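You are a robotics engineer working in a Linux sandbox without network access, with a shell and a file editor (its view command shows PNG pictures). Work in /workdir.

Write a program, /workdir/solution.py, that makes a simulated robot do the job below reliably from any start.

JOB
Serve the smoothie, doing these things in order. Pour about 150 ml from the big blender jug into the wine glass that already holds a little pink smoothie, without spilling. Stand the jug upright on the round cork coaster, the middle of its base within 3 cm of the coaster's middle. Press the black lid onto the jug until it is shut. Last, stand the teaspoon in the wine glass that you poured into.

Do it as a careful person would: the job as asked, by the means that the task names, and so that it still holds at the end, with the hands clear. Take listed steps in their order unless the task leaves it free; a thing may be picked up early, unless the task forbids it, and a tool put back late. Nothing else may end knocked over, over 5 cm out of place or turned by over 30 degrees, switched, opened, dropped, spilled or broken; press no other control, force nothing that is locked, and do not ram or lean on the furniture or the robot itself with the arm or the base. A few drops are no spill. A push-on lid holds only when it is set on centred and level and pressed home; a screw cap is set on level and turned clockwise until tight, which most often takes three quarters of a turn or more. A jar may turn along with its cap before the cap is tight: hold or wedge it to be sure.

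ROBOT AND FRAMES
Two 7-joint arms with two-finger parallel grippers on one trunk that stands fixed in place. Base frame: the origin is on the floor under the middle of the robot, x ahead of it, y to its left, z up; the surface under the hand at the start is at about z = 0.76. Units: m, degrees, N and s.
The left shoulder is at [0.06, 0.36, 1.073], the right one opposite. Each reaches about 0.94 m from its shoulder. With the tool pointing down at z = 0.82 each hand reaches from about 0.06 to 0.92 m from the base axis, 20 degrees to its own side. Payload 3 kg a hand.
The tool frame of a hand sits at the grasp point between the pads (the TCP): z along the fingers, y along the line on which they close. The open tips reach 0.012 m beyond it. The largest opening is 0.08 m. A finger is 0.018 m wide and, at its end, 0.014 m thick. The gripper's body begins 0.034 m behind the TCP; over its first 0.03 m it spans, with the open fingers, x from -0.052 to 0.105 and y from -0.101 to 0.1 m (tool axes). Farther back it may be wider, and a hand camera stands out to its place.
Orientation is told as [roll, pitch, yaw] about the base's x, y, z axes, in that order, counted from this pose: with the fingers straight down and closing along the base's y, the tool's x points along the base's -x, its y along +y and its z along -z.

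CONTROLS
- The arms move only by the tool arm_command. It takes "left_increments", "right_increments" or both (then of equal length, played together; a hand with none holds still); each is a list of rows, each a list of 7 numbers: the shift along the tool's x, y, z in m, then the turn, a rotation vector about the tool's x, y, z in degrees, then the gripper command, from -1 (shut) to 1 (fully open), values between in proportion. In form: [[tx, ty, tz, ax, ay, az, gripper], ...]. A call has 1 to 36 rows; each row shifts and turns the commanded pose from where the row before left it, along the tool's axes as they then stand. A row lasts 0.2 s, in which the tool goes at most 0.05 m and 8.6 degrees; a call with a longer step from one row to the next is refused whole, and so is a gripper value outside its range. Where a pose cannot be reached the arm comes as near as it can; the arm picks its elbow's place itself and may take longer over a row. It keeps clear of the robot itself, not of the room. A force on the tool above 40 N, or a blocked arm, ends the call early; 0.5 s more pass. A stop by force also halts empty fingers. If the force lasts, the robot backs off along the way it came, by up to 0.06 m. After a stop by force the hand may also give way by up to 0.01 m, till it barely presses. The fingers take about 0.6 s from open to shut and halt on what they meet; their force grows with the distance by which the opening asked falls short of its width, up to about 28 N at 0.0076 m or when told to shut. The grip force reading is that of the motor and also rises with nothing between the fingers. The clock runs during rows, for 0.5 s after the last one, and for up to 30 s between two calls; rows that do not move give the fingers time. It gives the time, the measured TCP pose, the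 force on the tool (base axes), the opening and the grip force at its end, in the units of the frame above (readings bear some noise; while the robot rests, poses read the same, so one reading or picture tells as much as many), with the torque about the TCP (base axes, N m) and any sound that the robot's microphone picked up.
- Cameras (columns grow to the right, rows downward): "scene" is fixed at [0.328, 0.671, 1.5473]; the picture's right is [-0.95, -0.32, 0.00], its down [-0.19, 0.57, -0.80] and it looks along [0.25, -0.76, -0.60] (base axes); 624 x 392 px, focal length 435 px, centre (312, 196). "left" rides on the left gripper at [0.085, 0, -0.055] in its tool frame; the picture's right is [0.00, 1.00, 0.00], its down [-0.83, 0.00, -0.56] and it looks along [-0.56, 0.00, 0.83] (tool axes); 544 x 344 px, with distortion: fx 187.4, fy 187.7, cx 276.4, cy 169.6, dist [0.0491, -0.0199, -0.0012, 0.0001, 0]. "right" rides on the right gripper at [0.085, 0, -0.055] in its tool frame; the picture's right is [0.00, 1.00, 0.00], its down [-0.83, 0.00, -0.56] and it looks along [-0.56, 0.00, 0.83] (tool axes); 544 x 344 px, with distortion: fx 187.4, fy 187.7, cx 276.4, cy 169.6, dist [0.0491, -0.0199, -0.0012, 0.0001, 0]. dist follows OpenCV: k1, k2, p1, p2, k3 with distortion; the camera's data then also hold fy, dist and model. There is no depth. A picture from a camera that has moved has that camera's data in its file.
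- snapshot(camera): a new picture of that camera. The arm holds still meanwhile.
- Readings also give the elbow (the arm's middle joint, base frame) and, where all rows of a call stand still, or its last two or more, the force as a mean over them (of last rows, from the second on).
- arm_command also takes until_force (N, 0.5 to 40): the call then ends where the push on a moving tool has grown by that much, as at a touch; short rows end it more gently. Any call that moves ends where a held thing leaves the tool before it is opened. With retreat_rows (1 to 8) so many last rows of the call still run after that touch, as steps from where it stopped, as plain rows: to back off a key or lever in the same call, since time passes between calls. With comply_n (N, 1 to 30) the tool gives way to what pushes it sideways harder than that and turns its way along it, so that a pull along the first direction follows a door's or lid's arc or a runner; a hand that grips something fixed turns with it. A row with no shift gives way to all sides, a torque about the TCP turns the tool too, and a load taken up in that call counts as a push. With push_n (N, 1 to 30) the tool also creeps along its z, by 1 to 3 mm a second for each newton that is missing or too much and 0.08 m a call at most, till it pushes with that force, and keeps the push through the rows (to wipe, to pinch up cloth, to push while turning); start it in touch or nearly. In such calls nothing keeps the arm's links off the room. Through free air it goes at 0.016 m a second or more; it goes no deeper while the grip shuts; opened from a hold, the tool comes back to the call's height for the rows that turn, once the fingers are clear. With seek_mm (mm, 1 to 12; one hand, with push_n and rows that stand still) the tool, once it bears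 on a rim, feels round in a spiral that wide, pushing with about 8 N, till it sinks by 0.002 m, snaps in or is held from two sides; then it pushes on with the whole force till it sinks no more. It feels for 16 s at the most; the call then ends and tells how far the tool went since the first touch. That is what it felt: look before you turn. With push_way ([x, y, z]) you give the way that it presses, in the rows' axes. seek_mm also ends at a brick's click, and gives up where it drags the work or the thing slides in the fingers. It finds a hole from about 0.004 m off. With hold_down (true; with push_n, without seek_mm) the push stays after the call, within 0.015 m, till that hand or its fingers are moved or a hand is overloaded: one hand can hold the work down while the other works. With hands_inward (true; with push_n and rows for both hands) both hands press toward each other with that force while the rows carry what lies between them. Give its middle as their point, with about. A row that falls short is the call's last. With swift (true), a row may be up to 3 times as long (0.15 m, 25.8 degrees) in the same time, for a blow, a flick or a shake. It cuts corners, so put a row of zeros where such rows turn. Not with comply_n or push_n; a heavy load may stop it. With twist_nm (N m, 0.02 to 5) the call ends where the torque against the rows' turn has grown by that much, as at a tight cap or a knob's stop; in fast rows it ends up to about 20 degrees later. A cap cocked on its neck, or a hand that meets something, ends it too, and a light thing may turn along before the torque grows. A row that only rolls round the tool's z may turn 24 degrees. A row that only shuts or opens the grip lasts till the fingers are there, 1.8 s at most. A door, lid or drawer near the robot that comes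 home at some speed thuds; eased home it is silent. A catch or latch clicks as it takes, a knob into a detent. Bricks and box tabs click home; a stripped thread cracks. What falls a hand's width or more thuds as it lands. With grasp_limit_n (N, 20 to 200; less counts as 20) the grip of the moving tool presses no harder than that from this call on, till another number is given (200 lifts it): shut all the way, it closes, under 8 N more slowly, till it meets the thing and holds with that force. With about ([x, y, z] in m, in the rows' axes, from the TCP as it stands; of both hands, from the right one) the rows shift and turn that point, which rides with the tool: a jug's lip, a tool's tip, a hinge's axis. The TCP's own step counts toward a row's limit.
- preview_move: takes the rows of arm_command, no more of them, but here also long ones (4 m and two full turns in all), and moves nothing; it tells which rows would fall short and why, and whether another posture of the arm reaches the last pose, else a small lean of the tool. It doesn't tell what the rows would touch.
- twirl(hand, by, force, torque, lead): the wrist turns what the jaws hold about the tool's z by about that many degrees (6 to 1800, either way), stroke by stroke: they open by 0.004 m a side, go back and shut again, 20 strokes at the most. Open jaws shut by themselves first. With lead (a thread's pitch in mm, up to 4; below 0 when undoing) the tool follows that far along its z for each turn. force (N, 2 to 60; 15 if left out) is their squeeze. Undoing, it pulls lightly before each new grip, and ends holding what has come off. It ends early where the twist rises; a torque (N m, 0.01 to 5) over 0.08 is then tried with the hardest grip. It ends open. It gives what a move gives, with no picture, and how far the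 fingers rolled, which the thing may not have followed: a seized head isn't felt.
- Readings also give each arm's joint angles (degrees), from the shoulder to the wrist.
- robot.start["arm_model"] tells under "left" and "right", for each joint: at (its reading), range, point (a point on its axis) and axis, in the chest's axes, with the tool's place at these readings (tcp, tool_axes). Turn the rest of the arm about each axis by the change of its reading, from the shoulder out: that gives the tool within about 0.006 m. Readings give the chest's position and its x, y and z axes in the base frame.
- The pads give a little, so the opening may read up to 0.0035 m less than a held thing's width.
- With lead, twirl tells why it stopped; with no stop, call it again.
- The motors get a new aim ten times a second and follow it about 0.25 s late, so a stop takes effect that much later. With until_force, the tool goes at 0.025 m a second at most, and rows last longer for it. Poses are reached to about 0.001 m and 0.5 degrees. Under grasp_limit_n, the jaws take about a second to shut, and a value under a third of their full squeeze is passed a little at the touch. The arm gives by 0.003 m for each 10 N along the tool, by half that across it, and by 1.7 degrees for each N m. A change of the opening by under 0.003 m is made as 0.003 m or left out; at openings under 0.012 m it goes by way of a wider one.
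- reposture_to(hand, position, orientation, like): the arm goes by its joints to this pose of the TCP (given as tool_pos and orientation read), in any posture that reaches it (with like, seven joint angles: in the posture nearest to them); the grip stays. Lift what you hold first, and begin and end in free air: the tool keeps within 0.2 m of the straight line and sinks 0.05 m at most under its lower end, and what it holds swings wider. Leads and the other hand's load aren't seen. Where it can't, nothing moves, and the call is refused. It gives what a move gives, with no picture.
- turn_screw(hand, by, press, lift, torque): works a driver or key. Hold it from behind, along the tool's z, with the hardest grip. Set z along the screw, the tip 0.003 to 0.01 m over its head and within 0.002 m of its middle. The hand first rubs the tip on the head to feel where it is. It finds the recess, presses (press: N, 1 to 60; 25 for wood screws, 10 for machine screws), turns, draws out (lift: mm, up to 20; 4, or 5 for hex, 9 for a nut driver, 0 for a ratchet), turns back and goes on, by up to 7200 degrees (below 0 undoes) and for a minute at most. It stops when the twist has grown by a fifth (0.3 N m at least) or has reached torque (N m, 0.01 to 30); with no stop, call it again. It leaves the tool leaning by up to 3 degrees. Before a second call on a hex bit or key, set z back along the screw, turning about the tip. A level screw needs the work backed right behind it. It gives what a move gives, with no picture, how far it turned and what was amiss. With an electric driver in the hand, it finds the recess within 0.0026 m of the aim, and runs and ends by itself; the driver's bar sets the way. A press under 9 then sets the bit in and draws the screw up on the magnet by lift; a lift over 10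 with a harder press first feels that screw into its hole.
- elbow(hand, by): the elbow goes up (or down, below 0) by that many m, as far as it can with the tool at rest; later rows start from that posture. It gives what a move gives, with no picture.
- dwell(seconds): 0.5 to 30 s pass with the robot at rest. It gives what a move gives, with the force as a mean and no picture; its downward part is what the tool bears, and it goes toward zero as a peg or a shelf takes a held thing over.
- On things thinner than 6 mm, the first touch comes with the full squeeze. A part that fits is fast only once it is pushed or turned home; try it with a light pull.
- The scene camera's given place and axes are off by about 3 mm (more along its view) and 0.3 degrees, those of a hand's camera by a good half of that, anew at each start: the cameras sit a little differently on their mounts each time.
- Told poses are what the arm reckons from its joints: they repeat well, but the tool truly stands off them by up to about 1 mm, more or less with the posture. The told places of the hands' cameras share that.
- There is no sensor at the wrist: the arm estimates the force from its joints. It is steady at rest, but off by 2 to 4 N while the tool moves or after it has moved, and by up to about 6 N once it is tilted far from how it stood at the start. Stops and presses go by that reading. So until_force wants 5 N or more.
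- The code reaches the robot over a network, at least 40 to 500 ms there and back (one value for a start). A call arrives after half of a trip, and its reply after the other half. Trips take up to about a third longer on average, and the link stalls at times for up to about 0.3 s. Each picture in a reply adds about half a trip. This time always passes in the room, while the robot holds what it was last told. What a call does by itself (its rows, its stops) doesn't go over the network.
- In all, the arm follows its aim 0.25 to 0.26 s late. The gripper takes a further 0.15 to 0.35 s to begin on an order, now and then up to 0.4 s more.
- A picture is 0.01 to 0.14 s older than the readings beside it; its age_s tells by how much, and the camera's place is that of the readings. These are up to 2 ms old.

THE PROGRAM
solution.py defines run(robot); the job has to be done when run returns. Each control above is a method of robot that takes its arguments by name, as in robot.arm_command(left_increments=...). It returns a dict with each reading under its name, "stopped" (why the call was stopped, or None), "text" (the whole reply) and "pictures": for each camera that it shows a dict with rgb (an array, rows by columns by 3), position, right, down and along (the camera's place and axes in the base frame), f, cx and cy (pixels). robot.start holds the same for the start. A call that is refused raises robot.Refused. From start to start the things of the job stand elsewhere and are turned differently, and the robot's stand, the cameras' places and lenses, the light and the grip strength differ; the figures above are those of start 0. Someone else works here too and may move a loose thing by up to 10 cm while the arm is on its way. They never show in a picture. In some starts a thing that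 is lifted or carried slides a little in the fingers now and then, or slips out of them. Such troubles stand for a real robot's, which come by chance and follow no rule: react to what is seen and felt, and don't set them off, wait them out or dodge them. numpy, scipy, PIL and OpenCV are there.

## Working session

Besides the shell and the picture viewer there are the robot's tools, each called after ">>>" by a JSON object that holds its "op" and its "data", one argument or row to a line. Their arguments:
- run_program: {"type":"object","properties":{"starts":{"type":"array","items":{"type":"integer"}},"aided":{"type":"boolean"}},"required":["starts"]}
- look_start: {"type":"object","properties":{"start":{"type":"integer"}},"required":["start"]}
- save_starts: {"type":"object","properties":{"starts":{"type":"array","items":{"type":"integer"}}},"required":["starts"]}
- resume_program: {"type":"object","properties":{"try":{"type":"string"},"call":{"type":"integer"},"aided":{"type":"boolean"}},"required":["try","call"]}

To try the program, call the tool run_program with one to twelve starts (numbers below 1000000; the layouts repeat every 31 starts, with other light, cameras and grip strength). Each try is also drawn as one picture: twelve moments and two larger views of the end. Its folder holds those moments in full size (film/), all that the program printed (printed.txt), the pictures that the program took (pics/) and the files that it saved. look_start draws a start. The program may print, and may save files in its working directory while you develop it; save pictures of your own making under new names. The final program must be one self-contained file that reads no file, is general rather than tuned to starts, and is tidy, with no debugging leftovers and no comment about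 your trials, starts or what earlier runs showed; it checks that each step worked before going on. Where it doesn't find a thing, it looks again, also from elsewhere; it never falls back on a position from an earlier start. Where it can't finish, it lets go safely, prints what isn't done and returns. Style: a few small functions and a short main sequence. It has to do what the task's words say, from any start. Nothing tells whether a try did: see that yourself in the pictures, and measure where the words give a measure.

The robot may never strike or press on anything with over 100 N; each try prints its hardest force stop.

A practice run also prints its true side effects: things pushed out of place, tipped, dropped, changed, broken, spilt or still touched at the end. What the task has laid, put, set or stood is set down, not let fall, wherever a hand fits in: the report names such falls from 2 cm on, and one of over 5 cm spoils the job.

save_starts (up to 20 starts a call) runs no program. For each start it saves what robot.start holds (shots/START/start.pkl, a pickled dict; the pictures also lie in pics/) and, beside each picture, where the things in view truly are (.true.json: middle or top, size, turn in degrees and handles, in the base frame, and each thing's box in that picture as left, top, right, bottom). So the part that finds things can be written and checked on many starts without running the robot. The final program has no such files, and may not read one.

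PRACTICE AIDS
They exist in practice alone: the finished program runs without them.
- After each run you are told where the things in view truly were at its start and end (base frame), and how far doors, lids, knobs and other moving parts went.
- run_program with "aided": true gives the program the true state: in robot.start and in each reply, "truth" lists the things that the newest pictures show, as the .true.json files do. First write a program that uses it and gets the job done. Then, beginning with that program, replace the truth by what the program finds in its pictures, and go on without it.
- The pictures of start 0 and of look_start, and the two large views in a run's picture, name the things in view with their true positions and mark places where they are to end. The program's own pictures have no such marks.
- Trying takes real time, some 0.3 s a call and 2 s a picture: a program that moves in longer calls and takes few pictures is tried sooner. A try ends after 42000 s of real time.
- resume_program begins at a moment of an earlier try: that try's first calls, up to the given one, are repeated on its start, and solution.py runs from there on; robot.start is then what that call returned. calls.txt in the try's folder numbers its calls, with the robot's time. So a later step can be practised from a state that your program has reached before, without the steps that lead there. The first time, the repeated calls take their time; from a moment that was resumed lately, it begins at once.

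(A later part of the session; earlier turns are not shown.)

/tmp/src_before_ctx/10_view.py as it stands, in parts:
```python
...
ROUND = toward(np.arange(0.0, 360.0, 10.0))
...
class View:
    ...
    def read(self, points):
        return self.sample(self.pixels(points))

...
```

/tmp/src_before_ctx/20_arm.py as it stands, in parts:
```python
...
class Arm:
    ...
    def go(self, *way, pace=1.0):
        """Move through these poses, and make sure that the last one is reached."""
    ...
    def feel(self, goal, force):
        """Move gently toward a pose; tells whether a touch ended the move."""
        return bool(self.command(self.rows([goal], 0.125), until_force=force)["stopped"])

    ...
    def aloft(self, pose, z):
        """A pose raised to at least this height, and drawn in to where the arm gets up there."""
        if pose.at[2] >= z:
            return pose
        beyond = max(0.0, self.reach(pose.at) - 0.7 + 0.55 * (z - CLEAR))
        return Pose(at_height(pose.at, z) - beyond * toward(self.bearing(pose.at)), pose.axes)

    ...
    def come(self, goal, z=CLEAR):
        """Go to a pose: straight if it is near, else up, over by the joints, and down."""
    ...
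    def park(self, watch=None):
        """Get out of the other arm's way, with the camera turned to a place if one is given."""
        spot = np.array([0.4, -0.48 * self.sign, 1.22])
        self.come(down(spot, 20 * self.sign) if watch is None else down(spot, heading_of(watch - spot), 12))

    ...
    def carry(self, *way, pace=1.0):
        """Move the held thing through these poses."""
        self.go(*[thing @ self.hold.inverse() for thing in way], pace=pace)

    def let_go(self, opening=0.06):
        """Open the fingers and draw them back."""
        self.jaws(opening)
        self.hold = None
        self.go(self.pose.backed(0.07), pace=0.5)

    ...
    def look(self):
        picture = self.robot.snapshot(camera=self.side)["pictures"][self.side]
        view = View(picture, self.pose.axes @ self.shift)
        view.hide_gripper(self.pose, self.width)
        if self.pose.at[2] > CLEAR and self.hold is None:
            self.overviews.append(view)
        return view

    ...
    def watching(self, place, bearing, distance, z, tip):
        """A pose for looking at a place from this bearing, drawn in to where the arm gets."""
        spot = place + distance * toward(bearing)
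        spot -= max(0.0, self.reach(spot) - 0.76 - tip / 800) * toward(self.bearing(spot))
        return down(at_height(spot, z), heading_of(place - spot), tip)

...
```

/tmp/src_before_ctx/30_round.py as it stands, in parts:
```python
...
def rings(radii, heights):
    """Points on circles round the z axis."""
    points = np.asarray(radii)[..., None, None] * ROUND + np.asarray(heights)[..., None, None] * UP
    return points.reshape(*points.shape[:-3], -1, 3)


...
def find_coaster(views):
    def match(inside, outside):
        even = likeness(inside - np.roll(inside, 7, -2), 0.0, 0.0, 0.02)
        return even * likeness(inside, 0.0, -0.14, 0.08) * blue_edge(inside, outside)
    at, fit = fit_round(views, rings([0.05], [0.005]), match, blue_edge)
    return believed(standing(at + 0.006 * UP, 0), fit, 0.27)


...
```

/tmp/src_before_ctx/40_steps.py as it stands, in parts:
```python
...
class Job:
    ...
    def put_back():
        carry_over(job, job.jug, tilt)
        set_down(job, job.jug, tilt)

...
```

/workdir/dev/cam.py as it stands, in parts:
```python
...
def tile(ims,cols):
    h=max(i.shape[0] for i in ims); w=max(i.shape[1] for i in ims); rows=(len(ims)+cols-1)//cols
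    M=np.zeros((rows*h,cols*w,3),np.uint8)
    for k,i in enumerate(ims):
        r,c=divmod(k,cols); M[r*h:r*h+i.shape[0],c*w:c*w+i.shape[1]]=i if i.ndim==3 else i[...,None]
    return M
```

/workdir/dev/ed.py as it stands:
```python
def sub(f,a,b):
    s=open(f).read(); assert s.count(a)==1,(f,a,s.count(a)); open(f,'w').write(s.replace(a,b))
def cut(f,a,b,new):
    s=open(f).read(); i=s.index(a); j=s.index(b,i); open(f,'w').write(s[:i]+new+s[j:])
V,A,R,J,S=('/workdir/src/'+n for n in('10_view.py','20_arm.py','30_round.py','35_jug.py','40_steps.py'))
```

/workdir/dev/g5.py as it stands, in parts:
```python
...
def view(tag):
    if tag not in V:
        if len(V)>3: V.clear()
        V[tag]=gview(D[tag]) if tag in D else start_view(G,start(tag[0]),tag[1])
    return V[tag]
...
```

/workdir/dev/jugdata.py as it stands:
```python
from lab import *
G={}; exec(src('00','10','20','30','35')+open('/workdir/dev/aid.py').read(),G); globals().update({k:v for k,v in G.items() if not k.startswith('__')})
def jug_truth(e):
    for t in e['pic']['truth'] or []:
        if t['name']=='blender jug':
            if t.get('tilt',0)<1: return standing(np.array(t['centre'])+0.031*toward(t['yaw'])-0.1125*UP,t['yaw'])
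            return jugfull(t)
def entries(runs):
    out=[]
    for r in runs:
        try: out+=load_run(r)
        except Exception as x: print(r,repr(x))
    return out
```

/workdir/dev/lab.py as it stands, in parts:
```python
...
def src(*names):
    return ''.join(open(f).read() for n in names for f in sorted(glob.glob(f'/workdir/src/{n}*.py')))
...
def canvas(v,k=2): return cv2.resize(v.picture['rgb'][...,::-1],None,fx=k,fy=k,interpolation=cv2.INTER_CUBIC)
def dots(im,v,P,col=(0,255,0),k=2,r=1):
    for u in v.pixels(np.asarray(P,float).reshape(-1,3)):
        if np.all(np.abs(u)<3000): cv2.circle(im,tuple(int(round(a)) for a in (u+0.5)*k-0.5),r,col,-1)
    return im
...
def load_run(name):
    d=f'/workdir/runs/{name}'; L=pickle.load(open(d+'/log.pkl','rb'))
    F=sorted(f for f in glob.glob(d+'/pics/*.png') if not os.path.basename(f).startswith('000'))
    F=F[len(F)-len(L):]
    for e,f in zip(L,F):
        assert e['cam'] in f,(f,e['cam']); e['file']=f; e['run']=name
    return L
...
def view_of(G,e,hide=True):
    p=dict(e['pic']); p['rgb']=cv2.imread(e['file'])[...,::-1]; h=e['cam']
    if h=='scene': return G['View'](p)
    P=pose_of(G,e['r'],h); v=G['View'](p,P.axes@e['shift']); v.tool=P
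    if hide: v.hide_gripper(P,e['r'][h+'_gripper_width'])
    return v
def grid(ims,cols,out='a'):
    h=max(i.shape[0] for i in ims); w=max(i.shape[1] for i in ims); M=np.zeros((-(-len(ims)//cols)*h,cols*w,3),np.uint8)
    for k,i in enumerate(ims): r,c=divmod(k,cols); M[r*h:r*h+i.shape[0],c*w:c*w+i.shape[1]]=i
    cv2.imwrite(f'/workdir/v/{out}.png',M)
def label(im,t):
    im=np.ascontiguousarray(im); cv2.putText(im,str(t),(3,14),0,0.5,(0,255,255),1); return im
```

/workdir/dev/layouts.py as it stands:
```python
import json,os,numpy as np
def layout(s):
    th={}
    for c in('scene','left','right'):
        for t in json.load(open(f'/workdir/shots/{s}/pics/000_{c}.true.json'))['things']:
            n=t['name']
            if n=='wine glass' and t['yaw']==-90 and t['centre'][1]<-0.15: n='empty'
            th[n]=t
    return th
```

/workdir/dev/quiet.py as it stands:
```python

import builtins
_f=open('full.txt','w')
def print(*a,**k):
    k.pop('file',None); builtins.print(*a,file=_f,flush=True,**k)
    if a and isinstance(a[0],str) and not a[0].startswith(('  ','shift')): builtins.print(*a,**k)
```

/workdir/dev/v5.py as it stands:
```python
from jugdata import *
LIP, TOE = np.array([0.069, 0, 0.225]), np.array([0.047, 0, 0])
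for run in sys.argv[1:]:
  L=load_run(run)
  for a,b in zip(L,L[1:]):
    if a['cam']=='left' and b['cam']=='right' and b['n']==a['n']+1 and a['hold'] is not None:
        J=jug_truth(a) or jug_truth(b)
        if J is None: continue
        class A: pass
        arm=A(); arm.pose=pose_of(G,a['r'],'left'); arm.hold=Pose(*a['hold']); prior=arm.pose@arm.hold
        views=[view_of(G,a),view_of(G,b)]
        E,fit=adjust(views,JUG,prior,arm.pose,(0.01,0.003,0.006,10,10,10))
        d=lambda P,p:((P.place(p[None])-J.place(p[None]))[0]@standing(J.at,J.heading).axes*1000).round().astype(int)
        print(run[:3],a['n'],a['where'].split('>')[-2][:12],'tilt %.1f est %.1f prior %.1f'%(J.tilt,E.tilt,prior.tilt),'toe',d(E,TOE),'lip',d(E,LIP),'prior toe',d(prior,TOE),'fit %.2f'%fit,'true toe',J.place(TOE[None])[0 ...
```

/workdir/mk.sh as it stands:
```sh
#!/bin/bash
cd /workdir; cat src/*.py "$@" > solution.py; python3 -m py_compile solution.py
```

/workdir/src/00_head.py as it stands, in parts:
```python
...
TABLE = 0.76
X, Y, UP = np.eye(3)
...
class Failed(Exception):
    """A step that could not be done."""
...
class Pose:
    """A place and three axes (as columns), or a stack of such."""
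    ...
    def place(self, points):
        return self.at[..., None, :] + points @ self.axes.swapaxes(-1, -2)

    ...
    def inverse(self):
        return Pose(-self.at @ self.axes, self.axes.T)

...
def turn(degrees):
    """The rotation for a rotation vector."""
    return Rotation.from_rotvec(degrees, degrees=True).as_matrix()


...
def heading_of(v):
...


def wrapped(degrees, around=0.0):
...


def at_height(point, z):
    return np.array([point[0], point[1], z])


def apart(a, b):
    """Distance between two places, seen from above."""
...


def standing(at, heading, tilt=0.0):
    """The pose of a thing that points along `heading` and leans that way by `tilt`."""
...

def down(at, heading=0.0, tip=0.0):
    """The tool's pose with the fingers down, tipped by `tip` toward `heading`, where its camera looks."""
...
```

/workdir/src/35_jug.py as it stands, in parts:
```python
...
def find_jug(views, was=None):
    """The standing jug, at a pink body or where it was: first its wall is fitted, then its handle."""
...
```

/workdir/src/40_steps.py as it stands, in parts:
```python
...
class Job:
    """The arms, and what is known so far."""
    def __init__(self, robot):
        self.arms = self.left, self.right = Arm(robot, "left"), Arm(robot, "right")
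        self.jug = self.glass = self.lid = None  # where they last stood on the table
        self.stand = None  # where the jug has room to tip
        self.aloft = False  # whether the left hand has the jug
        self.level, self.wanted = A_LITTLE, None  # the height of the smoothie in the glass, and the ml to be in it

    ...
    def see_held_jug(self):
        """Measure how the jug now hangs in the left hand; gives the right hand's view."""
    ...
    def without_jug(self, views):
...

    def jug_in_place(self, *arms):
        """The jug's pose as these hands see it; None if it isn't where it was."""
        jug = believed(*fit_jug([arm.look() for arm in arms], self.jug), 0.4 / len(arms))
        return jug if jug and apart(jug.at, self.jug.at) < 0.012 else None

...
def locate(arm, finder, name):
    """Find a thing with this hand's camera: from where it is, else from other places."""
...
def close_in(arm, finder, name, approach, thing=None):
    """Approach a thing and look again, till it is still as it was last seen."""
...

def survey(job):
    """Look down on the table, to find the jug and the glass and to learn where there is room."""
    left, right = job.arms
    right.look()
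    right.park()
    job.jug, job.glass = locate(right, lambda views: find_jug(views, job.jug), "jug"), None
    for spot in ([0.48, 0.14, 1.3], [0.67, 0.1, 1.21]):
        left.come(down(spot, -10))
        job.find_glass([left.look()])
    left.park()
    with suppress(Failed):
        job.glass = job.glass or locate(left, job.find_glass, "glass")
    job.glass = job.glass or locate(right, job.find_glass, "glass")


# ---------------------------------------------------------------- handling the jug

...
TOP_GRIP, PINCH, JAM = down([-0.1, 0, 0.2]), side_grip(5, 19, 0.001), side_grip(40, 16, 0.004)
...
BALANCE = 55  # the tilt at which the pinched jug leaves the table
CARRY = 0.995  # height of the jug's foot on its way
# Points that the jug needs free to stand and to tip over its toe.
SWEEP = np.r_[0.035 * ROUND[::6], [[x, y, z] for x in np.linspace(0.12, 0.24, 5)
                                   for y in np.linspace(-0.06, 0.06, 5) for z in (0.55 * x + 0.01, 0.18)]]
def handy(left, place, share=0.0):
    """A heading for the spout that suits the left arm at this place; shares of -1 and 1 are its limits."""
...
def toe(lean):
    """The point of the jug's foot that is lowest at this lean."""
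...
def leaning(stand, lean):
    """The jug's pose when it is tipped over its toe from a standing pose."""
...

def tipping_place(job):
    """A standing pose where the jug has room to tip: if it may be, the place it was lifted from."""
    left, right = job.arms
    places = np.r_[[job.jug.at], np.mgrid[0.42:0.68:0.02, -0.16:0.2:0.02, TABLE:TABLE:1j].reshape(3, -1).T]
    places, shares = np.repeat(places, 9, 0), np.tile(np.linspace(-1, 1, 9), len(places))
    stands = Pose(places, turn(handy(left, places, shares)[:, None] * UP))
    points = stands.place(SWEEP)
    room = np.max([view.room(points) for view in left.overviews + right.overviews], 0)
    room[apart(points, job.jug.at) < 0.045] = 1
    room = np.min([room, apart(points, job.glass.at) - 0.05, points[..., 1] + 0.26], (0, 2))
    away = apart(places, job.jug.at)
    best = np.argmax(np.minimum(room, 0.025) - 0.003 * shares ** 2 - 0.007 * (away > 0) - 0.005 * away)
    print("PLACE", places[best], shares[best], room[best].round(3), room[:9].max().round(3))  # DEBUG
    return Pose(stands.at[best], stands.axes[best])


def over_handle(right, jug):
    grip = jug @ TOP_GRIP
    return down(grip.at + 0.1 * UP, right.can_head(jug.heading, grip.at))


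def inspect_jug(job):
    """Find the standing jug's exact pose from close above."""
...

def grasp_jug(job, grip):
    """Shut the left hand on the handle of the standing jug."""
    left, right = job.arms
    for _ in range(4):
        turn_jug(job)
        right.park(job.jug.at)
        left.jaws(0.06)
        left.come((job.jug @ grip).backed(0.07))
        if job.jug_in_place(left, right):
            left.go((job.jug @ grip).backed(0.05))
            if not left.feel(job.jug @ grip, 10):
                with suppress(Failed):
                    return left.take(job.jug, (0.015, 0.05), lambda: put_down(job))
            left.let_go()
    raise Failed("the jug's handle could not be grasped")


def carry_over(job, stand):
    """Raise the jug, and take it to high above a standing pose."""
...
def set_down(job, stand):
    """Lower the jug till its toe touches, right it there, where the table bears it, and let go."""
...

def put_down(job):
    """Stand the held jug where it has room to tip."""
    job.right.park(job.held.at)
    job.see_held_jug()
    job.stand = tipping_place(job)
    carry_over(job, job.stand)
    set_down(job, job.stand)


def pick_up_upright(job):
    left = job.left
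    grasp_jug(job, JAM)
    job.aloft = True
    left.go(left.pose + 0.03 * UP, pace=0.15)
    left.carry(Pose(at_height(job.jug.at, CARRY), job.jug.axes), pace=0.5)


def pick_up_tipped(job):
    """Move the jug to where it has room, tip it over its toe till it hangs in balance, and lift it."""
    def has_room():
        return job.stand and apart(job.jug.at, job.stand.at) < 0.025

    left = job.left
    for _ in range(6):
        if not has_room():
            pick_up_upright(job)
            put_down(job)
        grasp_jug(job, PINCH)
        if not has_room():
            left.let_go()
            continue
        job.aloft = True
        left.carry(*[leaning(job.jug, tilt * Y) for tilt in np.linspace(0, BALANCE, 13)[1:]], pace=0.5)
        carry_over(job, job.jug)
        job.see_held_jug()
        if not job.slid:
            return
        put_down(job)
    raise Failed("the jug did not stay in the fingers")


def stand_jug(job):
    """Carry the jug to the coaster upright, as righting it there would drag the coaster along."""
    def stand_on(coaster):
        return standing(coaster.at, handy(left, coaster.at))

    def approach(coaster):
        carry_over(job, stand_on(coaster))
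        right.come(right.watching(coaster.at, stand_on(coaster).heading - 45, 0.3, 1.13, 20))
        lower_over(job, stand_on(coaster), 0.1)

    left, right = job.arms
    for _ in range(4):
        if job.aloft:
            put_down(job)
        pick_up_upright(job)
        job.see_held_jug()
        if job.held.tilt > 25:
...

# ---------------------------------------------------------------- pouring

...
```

```bash
cd /workdir/dev; export OMP_NUM_THREADS=1; cat t_plan.py | head -60; ls ../shots | sort -n | tr '\n' ' '; python3 - <<'EOF'
from lab import *
print()
for s in range(31):
    L={}
    for k in (s,s+31,s+62):
        try: L.update(layout(k))
        except Exception: pass
    j=L['blender jug']; a=np.radians(j['yaw']); J=np.array(j['centre'][:2])+0.031*np.array([np.cos(a),np.sin(a)])
    c=lambda n: '%.2f,%5.2f'%tuple(L[n]['centre'][:2]) if n in L else '    -     '
    print(s,'jug %.2f,%5.2f h%4.0f'%(*J,j['yaw']),'coaster',c('coaster'),'glass',c('wine glass'),'spoon',c('teaspoon'),'%4.0f'%L['teaspoon']['yaw'],'empty',c('empty'),'lid',c('blender lid'))
EOF
grep -h PLACE ../runs/04[0-2]*/full.txt; python3 v5.py 045_start92 045_start65 | grep -v pour_dash
```

```text
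from lab import *
import time
G={}; exec(src('00','10','20','30')+open('plan1.py').read(),G); globals().update(G)
ims=[]
for s in range(31):
    st=start(s); vs=[start_view(G,st,'left'),start_view(G,st,'right')]; L=layout(s)
    J=at_height(L['blender jug']['centre'],TABLE)+0.031*Y; Gl=at_height(L['wine glass']['centre'],TABLE); C=at_height(L['coaster']['centre'],TABLE)
    t0=time.time(); out=[]
    im=canvas(vs[1],1)
    for near,col in ((J,(255,0,0)),(C,(0,0,255))):
        P,f,sh,f0=tipping_place(vs,near,Gl); out.append('%s h %4.0f moved %.2f free %.3f share %5.2f (in place %.3f)'%(P.at[:2].round(2),P.heading,apart(P.at,near),f,sh,f0))
        dots(im,vs[1],P.place(SWEEP),col,1)
    print(s,*out,'%.2fs'%(time.time()-t0)); ims.append(im[:260,100:])
cv2.imwrite('../v/a.png',np.vstack([np.hstack(ims[i:i+4]) for i in range(0,16,4)]))
cv2.imwrite('../v/b.png',np.vstack([np.hstack((ims+ims)[i:i+4]) for i in range(16,32,4)]))
0 1 2 3 4 5 6 7 8 9 10 11 12 13 14 15 16 17 18 19 20 21 22 23 24 25 26 27 28 29 30 31 32 33 34 35 36 37 38 39 
0 jug 0.57,-0.10 h  90 coaster 0.57, 0.06 glass 0.84, 0.04 spoon 0.41,-0.17  164 empty 0.68,-0.29 lid     -     
1 jug 0.70, 0.00 h  90 coaster 0.63, 0.16 glass 0.74, 0.31 spoon 0.60,-0.31  164 empty     -      lid     -     
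2 jug 0.65,-0.01 h  90 coaster 0.46,-0.00 glass 0.94,-0.02 spoon 0.50,-0.15  109 empty 0.72,-0.24 lid     -     
3 jug 0.62, 0.03 h  90 coaster 0.46,-0.03 glass 0.85, 0.15 spoon 0.45,-0.24   81 empty 0.72,-0.24 lid     -     
4 jug 0.57,-0.05 h  90 coaster 0.40, 0.00 glass 0.67, 0.25 spoon 0.55,-0.26  151 empty 0.68,-0.24 lid     -     
5 jug 0.63, 0.12 h  90 coaster 0.46, 0.14 glass 0.81, 0.06 spoon 0.56,-0.32   35 empty 0.72,-0.24 lid     -     
6 jug 0.55,-0.17 h  90 coaster 0.43, 0.06 glass 0.73, 0.15 spoon 0.56,-0.40 -107 empty 0.68,-0.29 lid     -     
7 jug 0.62,-0.10 h  90 coaster 0.50, 0.07 glass 0.82, 0.26 spoon 0.45,-0.15  167 empty 0.72,-0.29 lid     -     
8 jug 0.59,-0.08 h  90 coaster 0.48, 0.06 glass 0.68, 0.09 spoon 0.44,-0.14   54 empty 0.72,-0.29 lid 0.53, 0.24
9 jug 0.53,-0.01 h  90 coaster 0.39, 0.13 glass 0.81, 0.21 spoon 0.52,-0.34   26 empty 0.68,-0.20 lid     -     
10 jug 0.55,-0.21 h  90 coaster 0.49, 0.09 glass 0.78,-0.01 spoon 0.60,-0.43  -83 empty 0.72,-0.29 lid     -     
11 jug 0.64, 0.08 h  90 coaster 0.46, 0.09 glass 0.86, 0.11 spoon 0.49,-0.08  111 empty     -      lid     -     
12 jug 0.48,-0.10 h  90 coaster 0.40, 0.06 glass 0.65, 0.07 spoon 0.39,-0.38 -112 empty 0.68,-0.29 lid     -     
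13 jug 0.65,-0.04 h  90 coaster 0.50, 0.12 glass 0.68, 0.20 spoon 0.57,-0.32  -93 empty 0.72,-0.24 lid     -     
14 jug 0.66,-0.06 h  90 coaster 0.66, 0.11 glass 0.81, 0.08 spoon 0.55,-0.46 -126 empty 0.72,-0.24 lid 0.53, 0.29
15 jug 0.40,-0.16 h  90 coaster 0.61, 0.06 glass 0.74,-0.01 spoon 0.55,-0.38  -56 empty 0.68,-0.29 lid     -     
16 jug 0.54,-0.25 h  90 coaster 0.65,-0.01 glass 0.69, 0.17 spoon 0.43,-0.40   82 empty     -      lid     -     
17 jug 0.62,-0.05 h  90 coaster 0.47, 0.04 glass 0.87, 0.18 spoon 0.55,-0.35  163 empty     -      lid     -     
18 jug 0.60,-0.10 h  90 coaster 0.49, 0.05 glass 0.80, 0.01 spoon 0.46,-0.28 -108 empty     -      lid     -     
19 jug 0.64,-0.06 h  90 coaster 0.49, 0.09 glass 0.85, 0.09 spoon 0.48,-0.34  -35 empty 0.72,-0.24 lid     -     
20 jug 0.57, 0.00 h  90 coaster 0.44, 0.16 glass 0.72, 0.30 spoon 0.47,-0.31  -29 empty 0.68,-0.20 lid     -     
21 jug 0.62,-0.05 h  90 coaster 0.65, 0.13 glass 0.92, 0.25 spoon 0.56,-0.29   69 empty 0.72,-0.24 lid     -     
22 jug 0.65,-0.05 h  90 coaster 0.56, 0.12 glass 0.79, 0.17 spoon 0.45,-0.07  -51 empty     -      lid     -     
23 jug 0.57, 0.10 h  90 coaster 0.41, 0.05 glass 0.70, 0.24 spoon 0.44,-0.25   46 empty 0.68,-0.20 lid     -     
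24 jug 0.60,-0.17 h  90 coaster 0.52, 0.09 glass 0.70, 0.17 spoon 0.46,-0.09  -85 empty 0.72,-0.24 lid     -     
25 jug 0.54, 0.07 h  90 coaster 0.70, 0.11 glass 0.85, 0.16 spoon 0.52,-0.24  156 empty     -      lid     -     
26 jug 0.63,-0.06 h  90 coaster 0.62, 0.11 glass 0.70, 0.26 spoon 0.48,-0.14   49 empty 0.72,-0.24 lid     -     
27 jug 0.47,-0.11 h  90 coaster 0.58, 0.12 glass 0.67,-0.03 spoon 0.56,-0.35  -15 empty 0.72,-0.24 lid     -     
28 jug 0.64, 0.01 h  90 coaster 0.46,-0.03 glass 0.78, 0.14 spoon 0.51,-0.35 -175 empty 0.72,-0.24 lid     -     
29 jug 0.60, 0.02 h  90 coaster 0.42, 0.01 glass 0.82, 0.17 spoon 0.51,-0.26  -95 empty 0.68,-0.24 lid     -     
30 jug 0.62,-0.05 h  90 coaster 0.45,-0.01 glass 0.71, 0.15 spoon 0.49,-0.23  118 empty     -      lid     -     
PLACE [0.56 0.08 0.76] -0.75 0.024 0.006
PLACE [ 0.46 -0.02  0.76] 0.0 0.026 0.0
PLACE [ 0.48 -0.02  0.76] 0.0 0.029 0.0
PLACE [ 0.4773 -0.0165  0.76  ] 0.0 0.032 0.032
PLACE [ 0.4765 -0.0121  0.76  ] 0.0 0.03 0.03
PLACE [0.64 0.06 0.76] -0.5 0.012 0.003
PLACE [0.56 0.08 0.76] -1.0 0.015 0.001
PLACE [0.52 0.16 0.76] 1.0 0.027 -0.005
PLACE [ 0.48 -0.02  0.76] 0.0 0.029 0.0
PLACE [0.48 0.16 0.76] 1.0 0.026 0.008
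PLACE [ 0.48 -0.02  0.76] 0.0 0.029 0.0
PLACE [0.48 0.18 0.76] 0.5 0.019 0.012
PLACE [0.6  0.   0.76] 0.0 0.025 -0.022
PLACE [0.62 0.18 0.76] 0.5 0.026 -0.185
PLACE [0.42 0.   0.76] 0.0 0.031 -0.097
045 44 put_down tilt 4.0 est 6.2 prior 0.0 toe [-5 -4 -5] lip [ 4 -6 -6] prior toe [ 7 27 22] fit 0.29 true toe [ 0.619 -0.09   0.975]
045 49 lower_over tilt 4.3 est 3.9 prior 5.1 toe [ 1 -2  1] lip [-2  1  1] prior toe [ 1 -4 -1] fit 0.30 true toe [0.643 0.064 0.996]
045 53 lower_over tilt 4.0 est 4.2 prior 3.8 toe [ 1  1 -1] lip [ 1  2 -1] prior toe [ 0 -2  1] fit 0.38 true toe [0.644 0.062 0.859]
045 94 pick_up_tipp tilt 55.9 est 55.6 prior 54.6 toe [-1  0  0] lip [-1 -2  0] prior toe [9 7 3] fit 0.25 true toe [0.614 0.062 0.991]
045 101 pour tilt 57.9 est 57.2 prior 57.9 toe [ 0 -1  0] lip [-1 -1  2] prior toe [-2 -1  0] fit 0.22 true toe [0.529 0.261 1.004]
045 104 pour tilt 60.9 est 60.1 prior 60.0 toe [ 0  2 -1] lip [-1 -3  2] prior toe [1 1 0] fit 0.27 true toe [0.522 0.266 0.939]
045 121 put_down tilt 59.1 est 58.2 prior 58.0 toe [ 2  0 -1] lip [ 0 -5  2] prior toe [ 2  3 -1] fit 0.29 true toe [0.522 0.262 0.914]
045 126 lower_over tilt 56.0 est 55.4 prior 54.7 toe [ 0  0 -1] lip [-1 -2  1] prior toe [ 3 -3 -1] fit 0.23 true toe [0.616 0.013 0.995]
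045 129 lower_over tilt 55.4 est 55.8 prior 55.1 toe [-3  5  1] lip [-3  1  0] prior toe [0 1 0] fit 0.27 true toe [0.614 0.007 0.86 ]
045 157 stand_jug tilt 9.0 est 10.2 prior 0.1 toe [-2 -4 -1] lip [ 1  0 -2] prior toe [23 25 27] fit 0.35 true toe [0.576 0.003 0.967]
045 164 lower_over tilt 7.1 est 7.9 prior 9.8 toe [ 1 -4  1] lip [-1  3  1] prior toe [-10  -5  -6] fit 0.32 true toe [ 0.502 -0.045  1.001]
045 169 lower_over tilt 7.0 est 7.9 prior 8.0 toe [ 0 -5  0] lip [ 0  1 -1] prior toe [ 0 -3 -1] fit 0.41 true toe [ 0.493 -0.039  0.869]
045 44 put_down tilt 10.2 est 10.8 prior 0.3 toe [ 2 -4  2] lip [2 1 2] prior toe [27 23 28] fit 0.30 true toe [0.622 0.007 0.967]
045 49 lower_over tilt 10.9 est 11.4 prior 11.0 toe [ 1 -1  1] lip [1 2 0] prior toe [ 3 -9  4] fit 0.29 true toe [0.55  0.026 0.993]
045 52 lower_over tilt 12.1 est 12.0 prior 11.5 toe [2 2 1] lip [2 0 1] prior toe [ 2 -1  1] fit 0.42 true toe [0.543 0.023 0.859]
045 82 pick_up_tipp tilt 57.3 est 57.3 prior 54.3 toe [1 0 1] lip [1 2 1] prior toe [12  9 -1] fit 0.26 true toe [0.533 0.024 0.996]
045 89 pour tilt 58.2 est 58.1 prior 57.6 toe [ 3 -1  1] lip [ 2 -3  1] prior toe [4 2 0] fit 0.22 true toe [0.661 0.249 1.002]
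045 92 pour tilt 59.9 est 60.2 prior 60.3 toe [1 0 1] lip [ 1 -4  0] prior toe [1 3 1] fit 0.28 true toe [0.658 0.254 0.938]
045 113 put_down tilt 59.1 est 60.1 prior 57.9 toe [ -2 -10   1] lip [ 0 -4 -2] prior toe [ 7 -1  0] fit 0.28 true toe [0.658 0.256 0.913]
045 118 lower_over tilt 55.2 est 55.3 prior 55.1 toe [ 0 -2  1] lip [ 1 -1  0] prior toe [ 2 -7  1] fit 0.25 true toe [0.55  0.024 0.994]
045 121 lower_over tilt 53.1 est 52.7 prior 55.4 toe [2 1 1] lip [ 1 -4  2] prior toe [-4 12  5] fit 0.32 true toe [0.535 0.008 0.856]
045 153 put_down tilt 85.0 est 13.0 prior 0.1 toe [ 43 148 220] lip [182 -75 422] prior toe [ 73 108 182] fit 0.06 true toe [0.468 0.125 0.814]
045 156 lower_over tilt 85.0 est 60.1 prior 47.3 toe [ 28  66 203] lip [289  19 275] prior toe [ 74 106 181] fit 0.03 true toe [0.468 0.125 0.814]
045 159 lower_over tilt 85.0 est 47.3 prior 54.8 toe [ 86 139  37] lip [311  89 152] prior toe [ 76 108  46] fit 0.13 true toe [0.468 0.125 0.814]
```

```bash
cd /workdir/dev; cat > /tmp/e2.py <<'EOF'
import sys; sys.path.insert(0,'/workdir/dev')
from ed import *
sub(S,'self.jug = self.glass = self.lid = None','self.jug = self.glass = self.coaster = self.lid = None')
sub(S,'''    def jug_in_place(self''','''    def find_coaster(self, views):
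        """Find the coaster beside the jug, not far from where it was."""
        coaster = find_coaster(self.without_jug(views))
        if coaster and apart(coaster.at, (self.coaster or coaster).at) < 0.12:
            self.coaster = coaster
            return coaster
        return None

    def jug_in_place(self''')
cut(S,'def survey(','# ---------------------------------------------------------------- handling','''def seek(job, finder, name, views):
    """Find a thing in one of these views, else from the left hand's lookouts, else from the right hand's."""
    with suppress(Failed):
        return next(filter(None, (finder([view]) for view in views)), None) or locate(job.left, finder, name)
    return locate(job.right, finder, name)


def survey(job):
    """Look down on the table, to find the jug, the glass and the coaster, and to learn where there is room."""
    left, right = job.arms
    right.look()
    right.park()
    job.jug = locate(right, lambda views: find_jug(views, job.jug), "jug")
    views = []
    for spot in ([0.48, 0.14, 1.3], [0.67, 0.1, 1.21]):
        left.come(down(spot, -10))
        views.append(left.look())
    left.park()
    seek(job, job.find_glass, "glass", views[::-1])
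    seek(job, job.find_coaster, "coaster", views)


''')
sub(S,'''CARRY = 0.995  # height of the jug's foot on its way
''','''CARRY, SKIM = 0.995, 0.782  # heights of the jug's foot on its way, tipped and upright
''')
cut(S,'def tipping_place(','def over_handle(','''def room_at(job, points):
    """How far these points are from all that stands on the table, but for the jug."""
    room = np.max([view.room(points) for arm in job.arms for view in arm.overviews], 0)
    room[apart(points, job.jug.at) < 0.045 + np.minimum(points[..., 2] - TABLE, 0.04)] = 1
    return np.min([room, apart(points, job.glass.at) - 0.05, points[..., 1] + 0.26], (0, 2))


def tipping_place(job, link):
    """A standing pose where the jug has room to tip, with a short and free way along the table to `link`."""
    places = np.r_[[job.jug.at], np.mgrid[0.42:0.68:0.02, -0.16:0.2:0.02, TABLE:TABLE:1j].reshape(3, -1).T]
    places, shares = np.repeat(places, 9, 0), np.tile(np.linspace(-1, 1, 9), len(places))
    stands = Pose(places, turn(handy(job.left, places, shares)[:, None] * UP))
    way = [(places + part * (link - places))[:, None] + 0.06 * ROUND[::6] + 0.1 * UP for part in (0.2, 0.4, 0.6)]
    room = room_at(job, np.concatenate([stands.place(SWEEP), *way], 1))
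    best = np.argmax(np.minimum(room, 0.025) - 0.003 * shares ** 2 - 0.03 * apart(places, link))
    print("PLACE", places[best], shares[best], room[best].round(3), link.round(2))  # DEBUG
    return Pose(stands.at[best], stands.axes[best])


''')
sub(S,'def grasp_jug(job, grip):','def grasp_jug(job, grip, put_back):')
sub(S,'lambda: put_down(job))','lambda: put_back(job))')
cut(S,'def put_down(','def pick_up_tipped(','''def put_down(job):
    """Stand the tipped jug where it has room to be righted, near the coaster."""
    job.right.park(job.held.at)
    job.see_held_jug()
    job.stand = tipping_place(job, job.coaster.at)
    carry_over(job, job.stand)
    set_down(job, job.stand)


def set_down_here(job):
    set_down(job, standing(at_height(job.held.at, TABLE), job.held.heading))


def skim(job, stand, aim=lambda view: None):
    """Carry the jammed jug to a standing pose, which `aim` may correct, so low that it can't fall far.

    If it sags in the fingers it is set down short of there. Tells whether it arrived.
    """
    left, right = job.arms
    behind = -135 < heading_of(job.jug.at - stand.at) < -70
    right.come(right.watching(stand.at, -45 if behind else -115, 0.26, 1.14, 20))
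    job.aloft = True
    left.go(left.pose + 0.025 * UP, pace=0.15)
    for _ in range(12):
        stand, held = aim(job.see_held_jug()) or stand, job.held
        way, skew = at_height(stand.at, SKIM) - held.at, wrapped(stand.heading - held.heading)
        if held.tilt > 18 or not left.holding:
            break
        if apart(stand.at, held.at) < 0.012 and abs(skew) < 8:
            set_down(job, stand)
            return True
        if held.place(toe(held.lean)[None])[0, 2] < SKIM - 0.009:
            left.carry(standing(at_height(held.at, SKIM), held.heading), pace=0.3)
        else:
            share = min(1.0, 0.08 / np.linalg.norm(way))
            left.feel(standing(at_height(held.at + share * way, SKIM), held.heading + share * skew) @ left.hold.inverse(), 7)
    set_down_here(job)
    return False


''')
cut(S,'def pick_up_tipped(','# ---------------------------------------------------------------- pouring','''def pick_up_tipped(job):
    """Move the jug to where it has room, tip it over its toe till it hangs in balance, and lift it."""
    def has_room():
        return job.stand and apart(job.jug.at, job.stand.at) < 0.025

    left = job.left
    for _ in range(7):
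        if not has_room():
            grasp_jug(job, JAM, set_down_here)
            job.stand = tipping_place(job, job.jug.at)
            if not skim(job, job.stand):
                continue
        grasp_jug(job, PINCH, put_down)
        if not has_room():
            left.let_go()
            continue
        job.aloft = True
        left.carry(*[leaning(job.jug, tilt * Y) for tilt in np.linspace(0, BALANCE, 13)[1:]], pace=0.5)
        carry_over(job, job.jug)
        job.see_held_jug()
        if not job.slid:
            return
        put_down(job)
    raise Failed("the jug did not stay in the fingers")


def stand_jug(job):
    """Right the jug on the bare table, as that would drag the coaster, and carry it there upright."""
    def stand_on(coaster):
        return coaster and standing(coaster.at, handy(job.left, coaster.at))

    if job.aloft:
        put_down(job)
    for _ in range(5):
        grasp_jug(job, JAM, set_down_here)
        if skim(job, stand_on(job.coaster), lambda view: stand_on(job.find_coaster([view]))):
            job.find_coaster([job.right.look()])
            inspect_jug(job)
            job.find_coaster([job.right.look()])
            print("JUG OFF COASTER", job.jug.at - job.coaster.at)  # DEBUG
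            if apart(job.jug.at, job.coaster.at) < 0.02:
                return
    raise Failed("the jug would not stand on the coaster")


''')
EOF
python3 /tmp/e2.py && cd /workdir && ./mk.sh dev/log.py dev/quiet.py; grep -n "find_coaster" runs/045_start92/full.txt runs/042_start*/full.txt runs/041*/full.txt | cut -c1-110; sed -n 1,40p dev/kin.py
```

```text
runs/045_start92/full.txt:169:      find_coaster fit 0.46  [ 0.456 -0.011  0.766] 0
runs/045_start92/full.txt:178:      find_coaster fit 0.46  [ 0.455 -0.012  0.766] 0
runs/045_start92/full.txt:194:      find_coaster fit 0.08 NO [0.694 0.154 0.766] 0
runs/045_start92/full.txt:195:      find_coaster fit 0.04 NO [0.707 0.166 0.766] 0
runs/042_start52/full.txt:117:      find_coaster fit 0.52  [0.645 0.13  0.766] 0
runs/042_start52/full.txt:124:      find_coaster fit 0.74  [0.646 0.13  0.766] 0
runs/042_start52/full.txt:136:      find_coaster fit 0.07 NO [0.93  0.245 0.766] 0
runs/042_start52/full.txt:137:      find_coaster fit 0.20 NO [ 0.458 -0.421  0.766] 0
runs/042_start72/full.txt:116:      find_coaster fit 0.70  [0.491 0.088 0.766] 0
runs/042_start72/full.txt:123:      find_coaster fit 0.74  [0.491 0.086 0.766] 0
runs/042_start72/full.txt:135:      find_coaster fit 0.10 NO [0.357 0.033 0.766] 0
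runs/042_start72/full.txt:136:      find_coaster fit 0.10 NO [0.347 0.169 0.766] 0
runs/042_start77/full.txt:113:      find_coaster fit 0.69  [0.611 0.061 0.766] 0
runs/042_start77/full.txt:119:      find_coaster fit 0.70  [0.61  0.059 0.766] 0
runs/042_start77/full.txt:131:      find_coaster fit 0.02 NO [ 0.723 -0.006  0.766] 0
runs/042_start77/full.txt:132:      find_coaster fit 0.15 NO [ 0.408 -0.363  0.766] 0
runs/041_start42/full.txt:106:      find_coaster fit 0.07 NO [0.459 0.088 0.766] 0
runs/041_start42/full.txt:108:      find_coaster fit 0.69  [0.447 0.09  0.766] 0
runs/041_start42/full.txt:116:      find_coaster fit 0.34  [0.452 0.09  0.766] 0
runs/041_start45/full.txt:113:      find_coaster fit 0.66  [0.665 0.116 0.766] 0
runs/041_start45/full.txt:120:      find_coaster fit 0.72  [0.661 0.114 0.766] 0
runs/041_start52/full.txt:118:      find_coaster fit 0.64  [0.645 0.129 0.766] 0
runs/041_start52/full.txt:126:      find_coaster fit 0.75  [0.645 0.131 0.766] 0
runs/041_start60/full.txt:117:      find_coaster fit 0.68  [0.416 0.01  0.766] 0
runs/041_start60/full.txt:124:      find_coaster fit 0.76  [0.417 0.007 0.766] 0
import numpy as np, pickle
from scipy.spatial.transform import Rotation as Rot
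def skew(a): return np.array([[0,-a[2],a[1]],[a[2],0,-a[0]],[-a[1],a[0],0]])
class Kin:
    def __init__(s,start,h):
        m=start['arm_model'][h]; c=np.array(start['chest position'])
        s.at=np.array(m['at']); s.lim=np.array(m['range']); s.pt=np.array(m['point'])+c
        s.ax=np.array(m['axis']); s.ax/=np.linalg.norm(s.ax,axis=1)[:,None]
        s.tcp=np.array(m['tcp'])+c; s.R=np.array(m['tool_axes']).T
        s.K=[skew(a) for a in s.ax]; s.K2=[k@k for k in s.K]
    def fk(s,q):
        R=np.eye(3); t=np.zeros(3); P=np.zeros((7,3)); A=np.zeros((7,3))
        for i,d in enumerate(np.radians(q-s.at)):
            P[i]=R@s.pt[i]+t; A[i]=R@s.ax[i]
            R=R@(np.eye(3)+np.sin(d)*s.K[i]+(1-np.cos(d))*s.K2[i]); t=P[i]-R@s.pt[i]
        return R@s.tcp+t,R@s.R,P,A
    def ik(s,p,R,q,margin=3,it=60):
        q=np.array(q,float); lo,hi=s.lim[:,0]+margin,s.lim[:,1]-margin
        for k in range(it):
            x,X,P,A=s.fk(q)
            e=np.r_[p-x,0.3*Rot.from_matrix(R@X.T).as_rotvec()]
            if np.linalg.norm(e)<3e-4: return q
            J=np.r_[np.cross(A,x-P).T,0.3*A.T]
            for _ in range(3):
                dq=np.degrees(J.T@np.linalg.solve(J@J.T+4e-4*np.eye(6),e))
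                bad=((q<=lo)&(dq<0))|((q>=hi)&(dq>0))
                if not bad.any(): break
                J[:,bad]=0
            q=np.clip(q+dq*min(1,25/(np.abs(dq).max()+1e-9)),lo,hi)
        return None
    def margin(s,q): return np.minimum(q-s.lim[:,0],s.lim[:,1]-q).min()
```

```bash
cd /workdir/dev; cat > /tmp/e3.py <<'EOF'
import sys; sys.path.insert(0,'/workdir/dev')
from ed import *
cut(S,'    def find_coaster(self','    def jug_in_place(self','''    def track_coaster(self, view):
        """Note where the coaster is, if this view shows it near where it was."""
        coaster = find_coaster(self.without_jug([view]))
        if coaster and apart(coaster.at, self.coaster.at) < 0.12:
            self.coaster = coaster

''')
sub(S,'''    left, right = job.arms
    right.look()
    right.park()
    job.jug = locate''','''    def coaster_in(views):
        return find_coaster(job.without_jug(views))

    left, right = job.arms
    right.look()
    right.park()
    job.jug = locate''')
sub(S,'''    left.park()
    seek(job, job.find_glass, "glass", views[::-1])
    seek(job, job.find_coaster, "coaster", views)
''','''    seek(job, job.find_glass, "glass", views[::-1])
    job.coaster = close_in(left, coaster_in, "coaster", lambda coaster: left.come(left.aloft(down(coaster.at), 1.2)),
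                           seek(job, coaster_in, "coaster", views))
''')
cut(S,'def room_at(','def over_handle(','''def room_at(job, points, own):
    """How far each set of points is from all that stands on the table, but for what is within `own` of the jug."""
    room = np.max([view.room(points) for arm in job.arms for view in arm.overviews], 0)
    room[apart(points, job.jug.at) < own] = 1
    return np.min([room, apart(points, job.glass.at) - 0.05, points[..., 1] + 0.26], (0, 2))


def tipping_place(job, link):
    """A standing pose where the jug has room to tip, with a short and free way along the table to `link`."""
    places = np.r_[[job.jug.at], np.mgrid[0.42:0.68:0.02, -0.16:0.2:0.02, TABLE:TABLE:1j].reshape(3, -1).T]
    places, shares = np.repeat(places, 9, 0), np.tile(np.linspace(-1, 1, 9), len(places))
    stands = Pose(places, turn(handy(job.left, places, shares)[:, None] * UP))
    way = np.hstack([(places + part * (link - places))[:, None] + rings([0.065], [0.1])[::3] for part in (0, 0.3, 0.6)])
    room = np.minimum(room_at(job, stands.place(SWEEP), 0.045), 0.025) + np.minimum(room_at(job, way, 0.12), 0.01)
    best = np.argmax(room - 0.003 * shares ** 2 - 0.03 * apart(places, link))
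    print("PLACE", places[best], shares[best], room[best].round(3), link.round(2))  # DEBUG
    return Pose(stands.at[best], stands.axes[best])


''')
cut(S,'def stand_jug(','# ---------------------------------------------------------------- pouring','''def stand_jug(job):
    """Right the jug on the bare table, as that would drag the coaster, and carry it there upright."""
    def on_coaster():
        return standing(job.coaster.at, handy(job.left, job.coaster.at))

    if job.aloft:
        put_down(job)
    for _ in range(5):
        grasp_jug(job, JAM, set_down_here)
        if skim(job, on_coaster):
            job.track_coaster(job.right.look())
            inspect_jug(job)
            job.track_coaster(job.right.look())
            print("JUG OFF COASTER", job.jug.at - job.coaster.at)  # DEBUG
            if apart(job.jug.at, job.coaster.at) < 0.02:
                return
    raise Failed("the jug would not stand on the coaster")


''')
sub(S,'''def skim(job, stand, aim=lambda view: None):
    """Carry the jammed jug to a standing pose, which `aim` may correct, so low that it can't fall far.

    If it sags in the fingers it is set down short of there. Tells whether it arrived.
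    """
    left, right = job.arms
    behind = -135 < heading_of(job.jug.at - stand.at) < -70
    right.come(right.watching(stand.at, -45 if behind else -115, 0.26, 1.14, 20))''','''def skim(job, goal):
    """Carry the jammed jug to the standing pose that `goal` gives, so low that it can't fall far.

    If it sags in the fingers it is set down short of there. Tells whether it arrived.
    """
    left, right = job.arms
    hidden = -135 < heading_of(job.jug.at - goal().at) < -80
    right.come(right.watching(goal().at, -50 if hidden else -115, 0.26, 1.14, 20))''')
sub(S,'''        stand, held = aim(job.see_held_jug()) or stand, job.held
''','''        job.track_coaster(job.see_held_jug())
        stand, held = goal(), job.held
''')
sub(S,'if not skim(job, job.stand):','if not skim(job, lambda: job.stand):')
EOF
python3 /tmp/e3.py; export OMP_NUM_THREADS=1; cat > p13.py <<'EOF'
from lab import *
G={}; exec(src('00','10','20','30','35','40')+open('/workdir/dev/aid.py').read(),G); globals().update({k:v for k,v in G.items() if not k.startswith('__')})
ims=[]
for run in sys.argv[1:]:
    L=load_run(run); s=int(run.split('start')[1])%31; Y_=layout(s)
    ov=[e for e in L if e['n']<45 and e['hold'] is None and e['r'][e['cam']+'_tool_pos'][2]>1.18]
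    job=Job.__new__(Job); job.left,job.right=job.arms=[Arm.__new__(Arm),Arm.__new__(Arm)]; job.left.side='left'; job.aloft=False
    job.left.overviews=[view_of(G,e) for e in ov]; job.right.overviews=[]
    job.jug=standing(at_height(Y_['blender jug']['centre'],TABLE)+0.031*Y,90); job.glass=standing(at_height(Y_['wine glass']['centre'],TABLE),0); C=at_height(Y_['coaster']['centre'],TABLE+0.006)
    print(run,len(ov),'jug',job.jug.at[:2],'old',[l.strip() for l in open(f'/workdir/runs/{run}/full.txt') if l.startswith('PLACE')][:1])
    sv=[e for e in ov if e['cam']=='left'][:2]
    fits=[]
    G['believed']=lambda p,f,l: fits.append('%.2f/%.0f'%(f,1000*apart(p.at,C)))
    for e in sv: find_coaster(job.without_jug([view_of(G,e)]))
    v=view_of(G,sv[0]); im=canvas(v,1)
    a=tipping_place(job,job.jug.at); b=tipping_place(job,C); print('   coaster fits',fits)
    dots(im,v,a.place(SWEEP),(255,0,0),1); dots(im,v,b.place(SWEEP),(0,0,255),1); ims.append(label(im[:,90:460],run))
grid(ims,4)
EOF
python3 p13.py 039_start33 041_start42 041_start45 040_start50 042_start52 040_start59 041_start60 045_start65 042_start70 042_start72 042_start77 045_start92
```

```text
039_start33 5 jug [ 0.646 -0.015] old ['PLACE [0.64 0.18 0.76] 0.0 0.031 0.001']
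PLACE [0.62 0.16 0.76] 0.25 0.035 [ 0.65 -0.02  0.76]
PLACE [0.58 0.16 0.76] 0.5 0.035 [ 0.46 -0.    0.77]
   coaster fits ['0.77/1', '0.03/612']
041_start42 5 jug [0.636 0.076] old ['PLACE [0.56 0.08 0.76] -1.0 0.015 0.001']
PLACE [0.58 0.06 0.76] 0.25 0.015 [0.64 0.08 0.76]
PLACE [0.48 0.18 0.76] 1.0 0.018 [0.46 0.09 0.77]
   coaster fits ['0.70/2', '0.25/488']
041_start45 6 jug [ 0.655 -0.059] old ['PLACE [0.52 0.16 0.76] 1.0 0.027 -0.005']
PLACE [0.46 0.   0.76] -1.0 0.027 [ 0.66 -0.06  0.76]
PLACE [0.48 0.12 0.76] 0.75 0.027 [0.66 0.11 0.77]
   coaster fits ['0.75/1', '0.73/1']
040_start50 5 jug [ 0.639 -0.057] old ['PLACE [ 0.46 -0.02  0.76] 0.0 0.026 0.0']
PLACE [0.5  0.18 0.76] 0.25 0.024 [ 0.64 -0.06  0.76]
PLACE [0.44 0.18 0.76] -0.5 0.025 [0.49 0.08 0.77]
   coaster fits ['0.81/3', '0.05/664']
042_start52 5 jug [ 0.62 -0.05] old ['PLACE [ 0.48 -0.02  0.76] 0.0 0.029 0.0']
PLACE [0.62 0.   0.76] 0.5 0.014 [ 0.62 -0.05  0.76]
PLACE [0.54 0.18 0.76] 1.0 0.022 [0.65 0.13 0.77]
   coaster fits ['0.81/2', '0.84/1']
040_start59 6 jug [0.637 0.014] old ['PLACE [0.64 0.06 0.76] -0.5 0.012 0.003']
PLACE [0.62 0.04 0.76] 0.0 0.02 [0.64 0.01 0.76]
PLACE [0.62 0.04 0.76] 0.0 0.02 [ 0.46 -0.03  0.77]
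   coaster fits ['0.70/1', '0.10/458']
041_start60 5 jug [0.597 0.02 ] old ['PLACE [0.48 0.16 0.76] 1.0 0.026 0.008']
PLACE [0.56 0.04 0.76] 0.25 0.019 [0.6  0.02 0.76]
PLACE [0.44 0.16 0.76] 0.75 0.024 [0.42 0.01 0.77]
   coaster fits ['0.73/3', '0.00/607']
045_start65 5 jug [0.616 0.031] old ['PLACE [0.52 0.06 0.76] -1.0 0.021 0.01']
PLACE [0.616 0.031 0.76 ] -0.25 0.02 [0.62 0.03 0.76]
PLACE [0.56 0.   0.76] 0.5 0.021 [ 0.46 -0.03  0.77]
   coaster fits ['0.70/2', '0.04/588']
042_start70 5 jug [ 0.591 -0.083] old ['PLACE [0.6  0.   0.76] 0.0 0.025 -0.022']
PLACE [ 0.6  -0.04  0.76] 0.75 0.023 [ 0.59 -0.08  0.76]
PLACE [ 0.62 -0.02  0.76] 0.25 0.016 [0.48 0.06 0.77]
   coaster fits ['0.83/2', '0.09/276']
042_start72 6 jug [ 0.55  -0.207] old ['PLACE [0.62 0.18 0.76] 0.5 0.026 -0.185']
PLACE [0.62 0.18 0.76] 0.5 0.035 [ 0.55 -0.21  0.76]
PLACE [0.62 0.18 0.76] 0.5 0.025 [0.49 0.09 0.77]
   coaster fits ['0.79/1', '0.24/568']
042_start77 6 jug [ 0.4   -0.161] old ['PLACE [0.42 0.   0.76] 0.0 0.031 -0.097']
PLACE [ 0.44 -0.02  0.76] 0.0 0.031 [ 0.4  -0.16  0.76]
PLACE [0.6  0.18 0.76] 0.25 0.035 [0.61 0.06 0.77]
   coaster fits ['0.81/0', '0.85/1']
045_start92 5 jug [ 0.62 -0.05] old ['PLACE [0.6  0.08 0.76] 0.5 0.018 0.0']
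PLACE [0.62 0.   0.76] 0.5 0.014 [ 0.62 -0.05  0.76]
PLACE [ 0.48 -0.02  0.76] 0.0 0.01 [ 0.45 -0.01  0.77]
   coaster fits ['0.59/2', '0.04/606']
```

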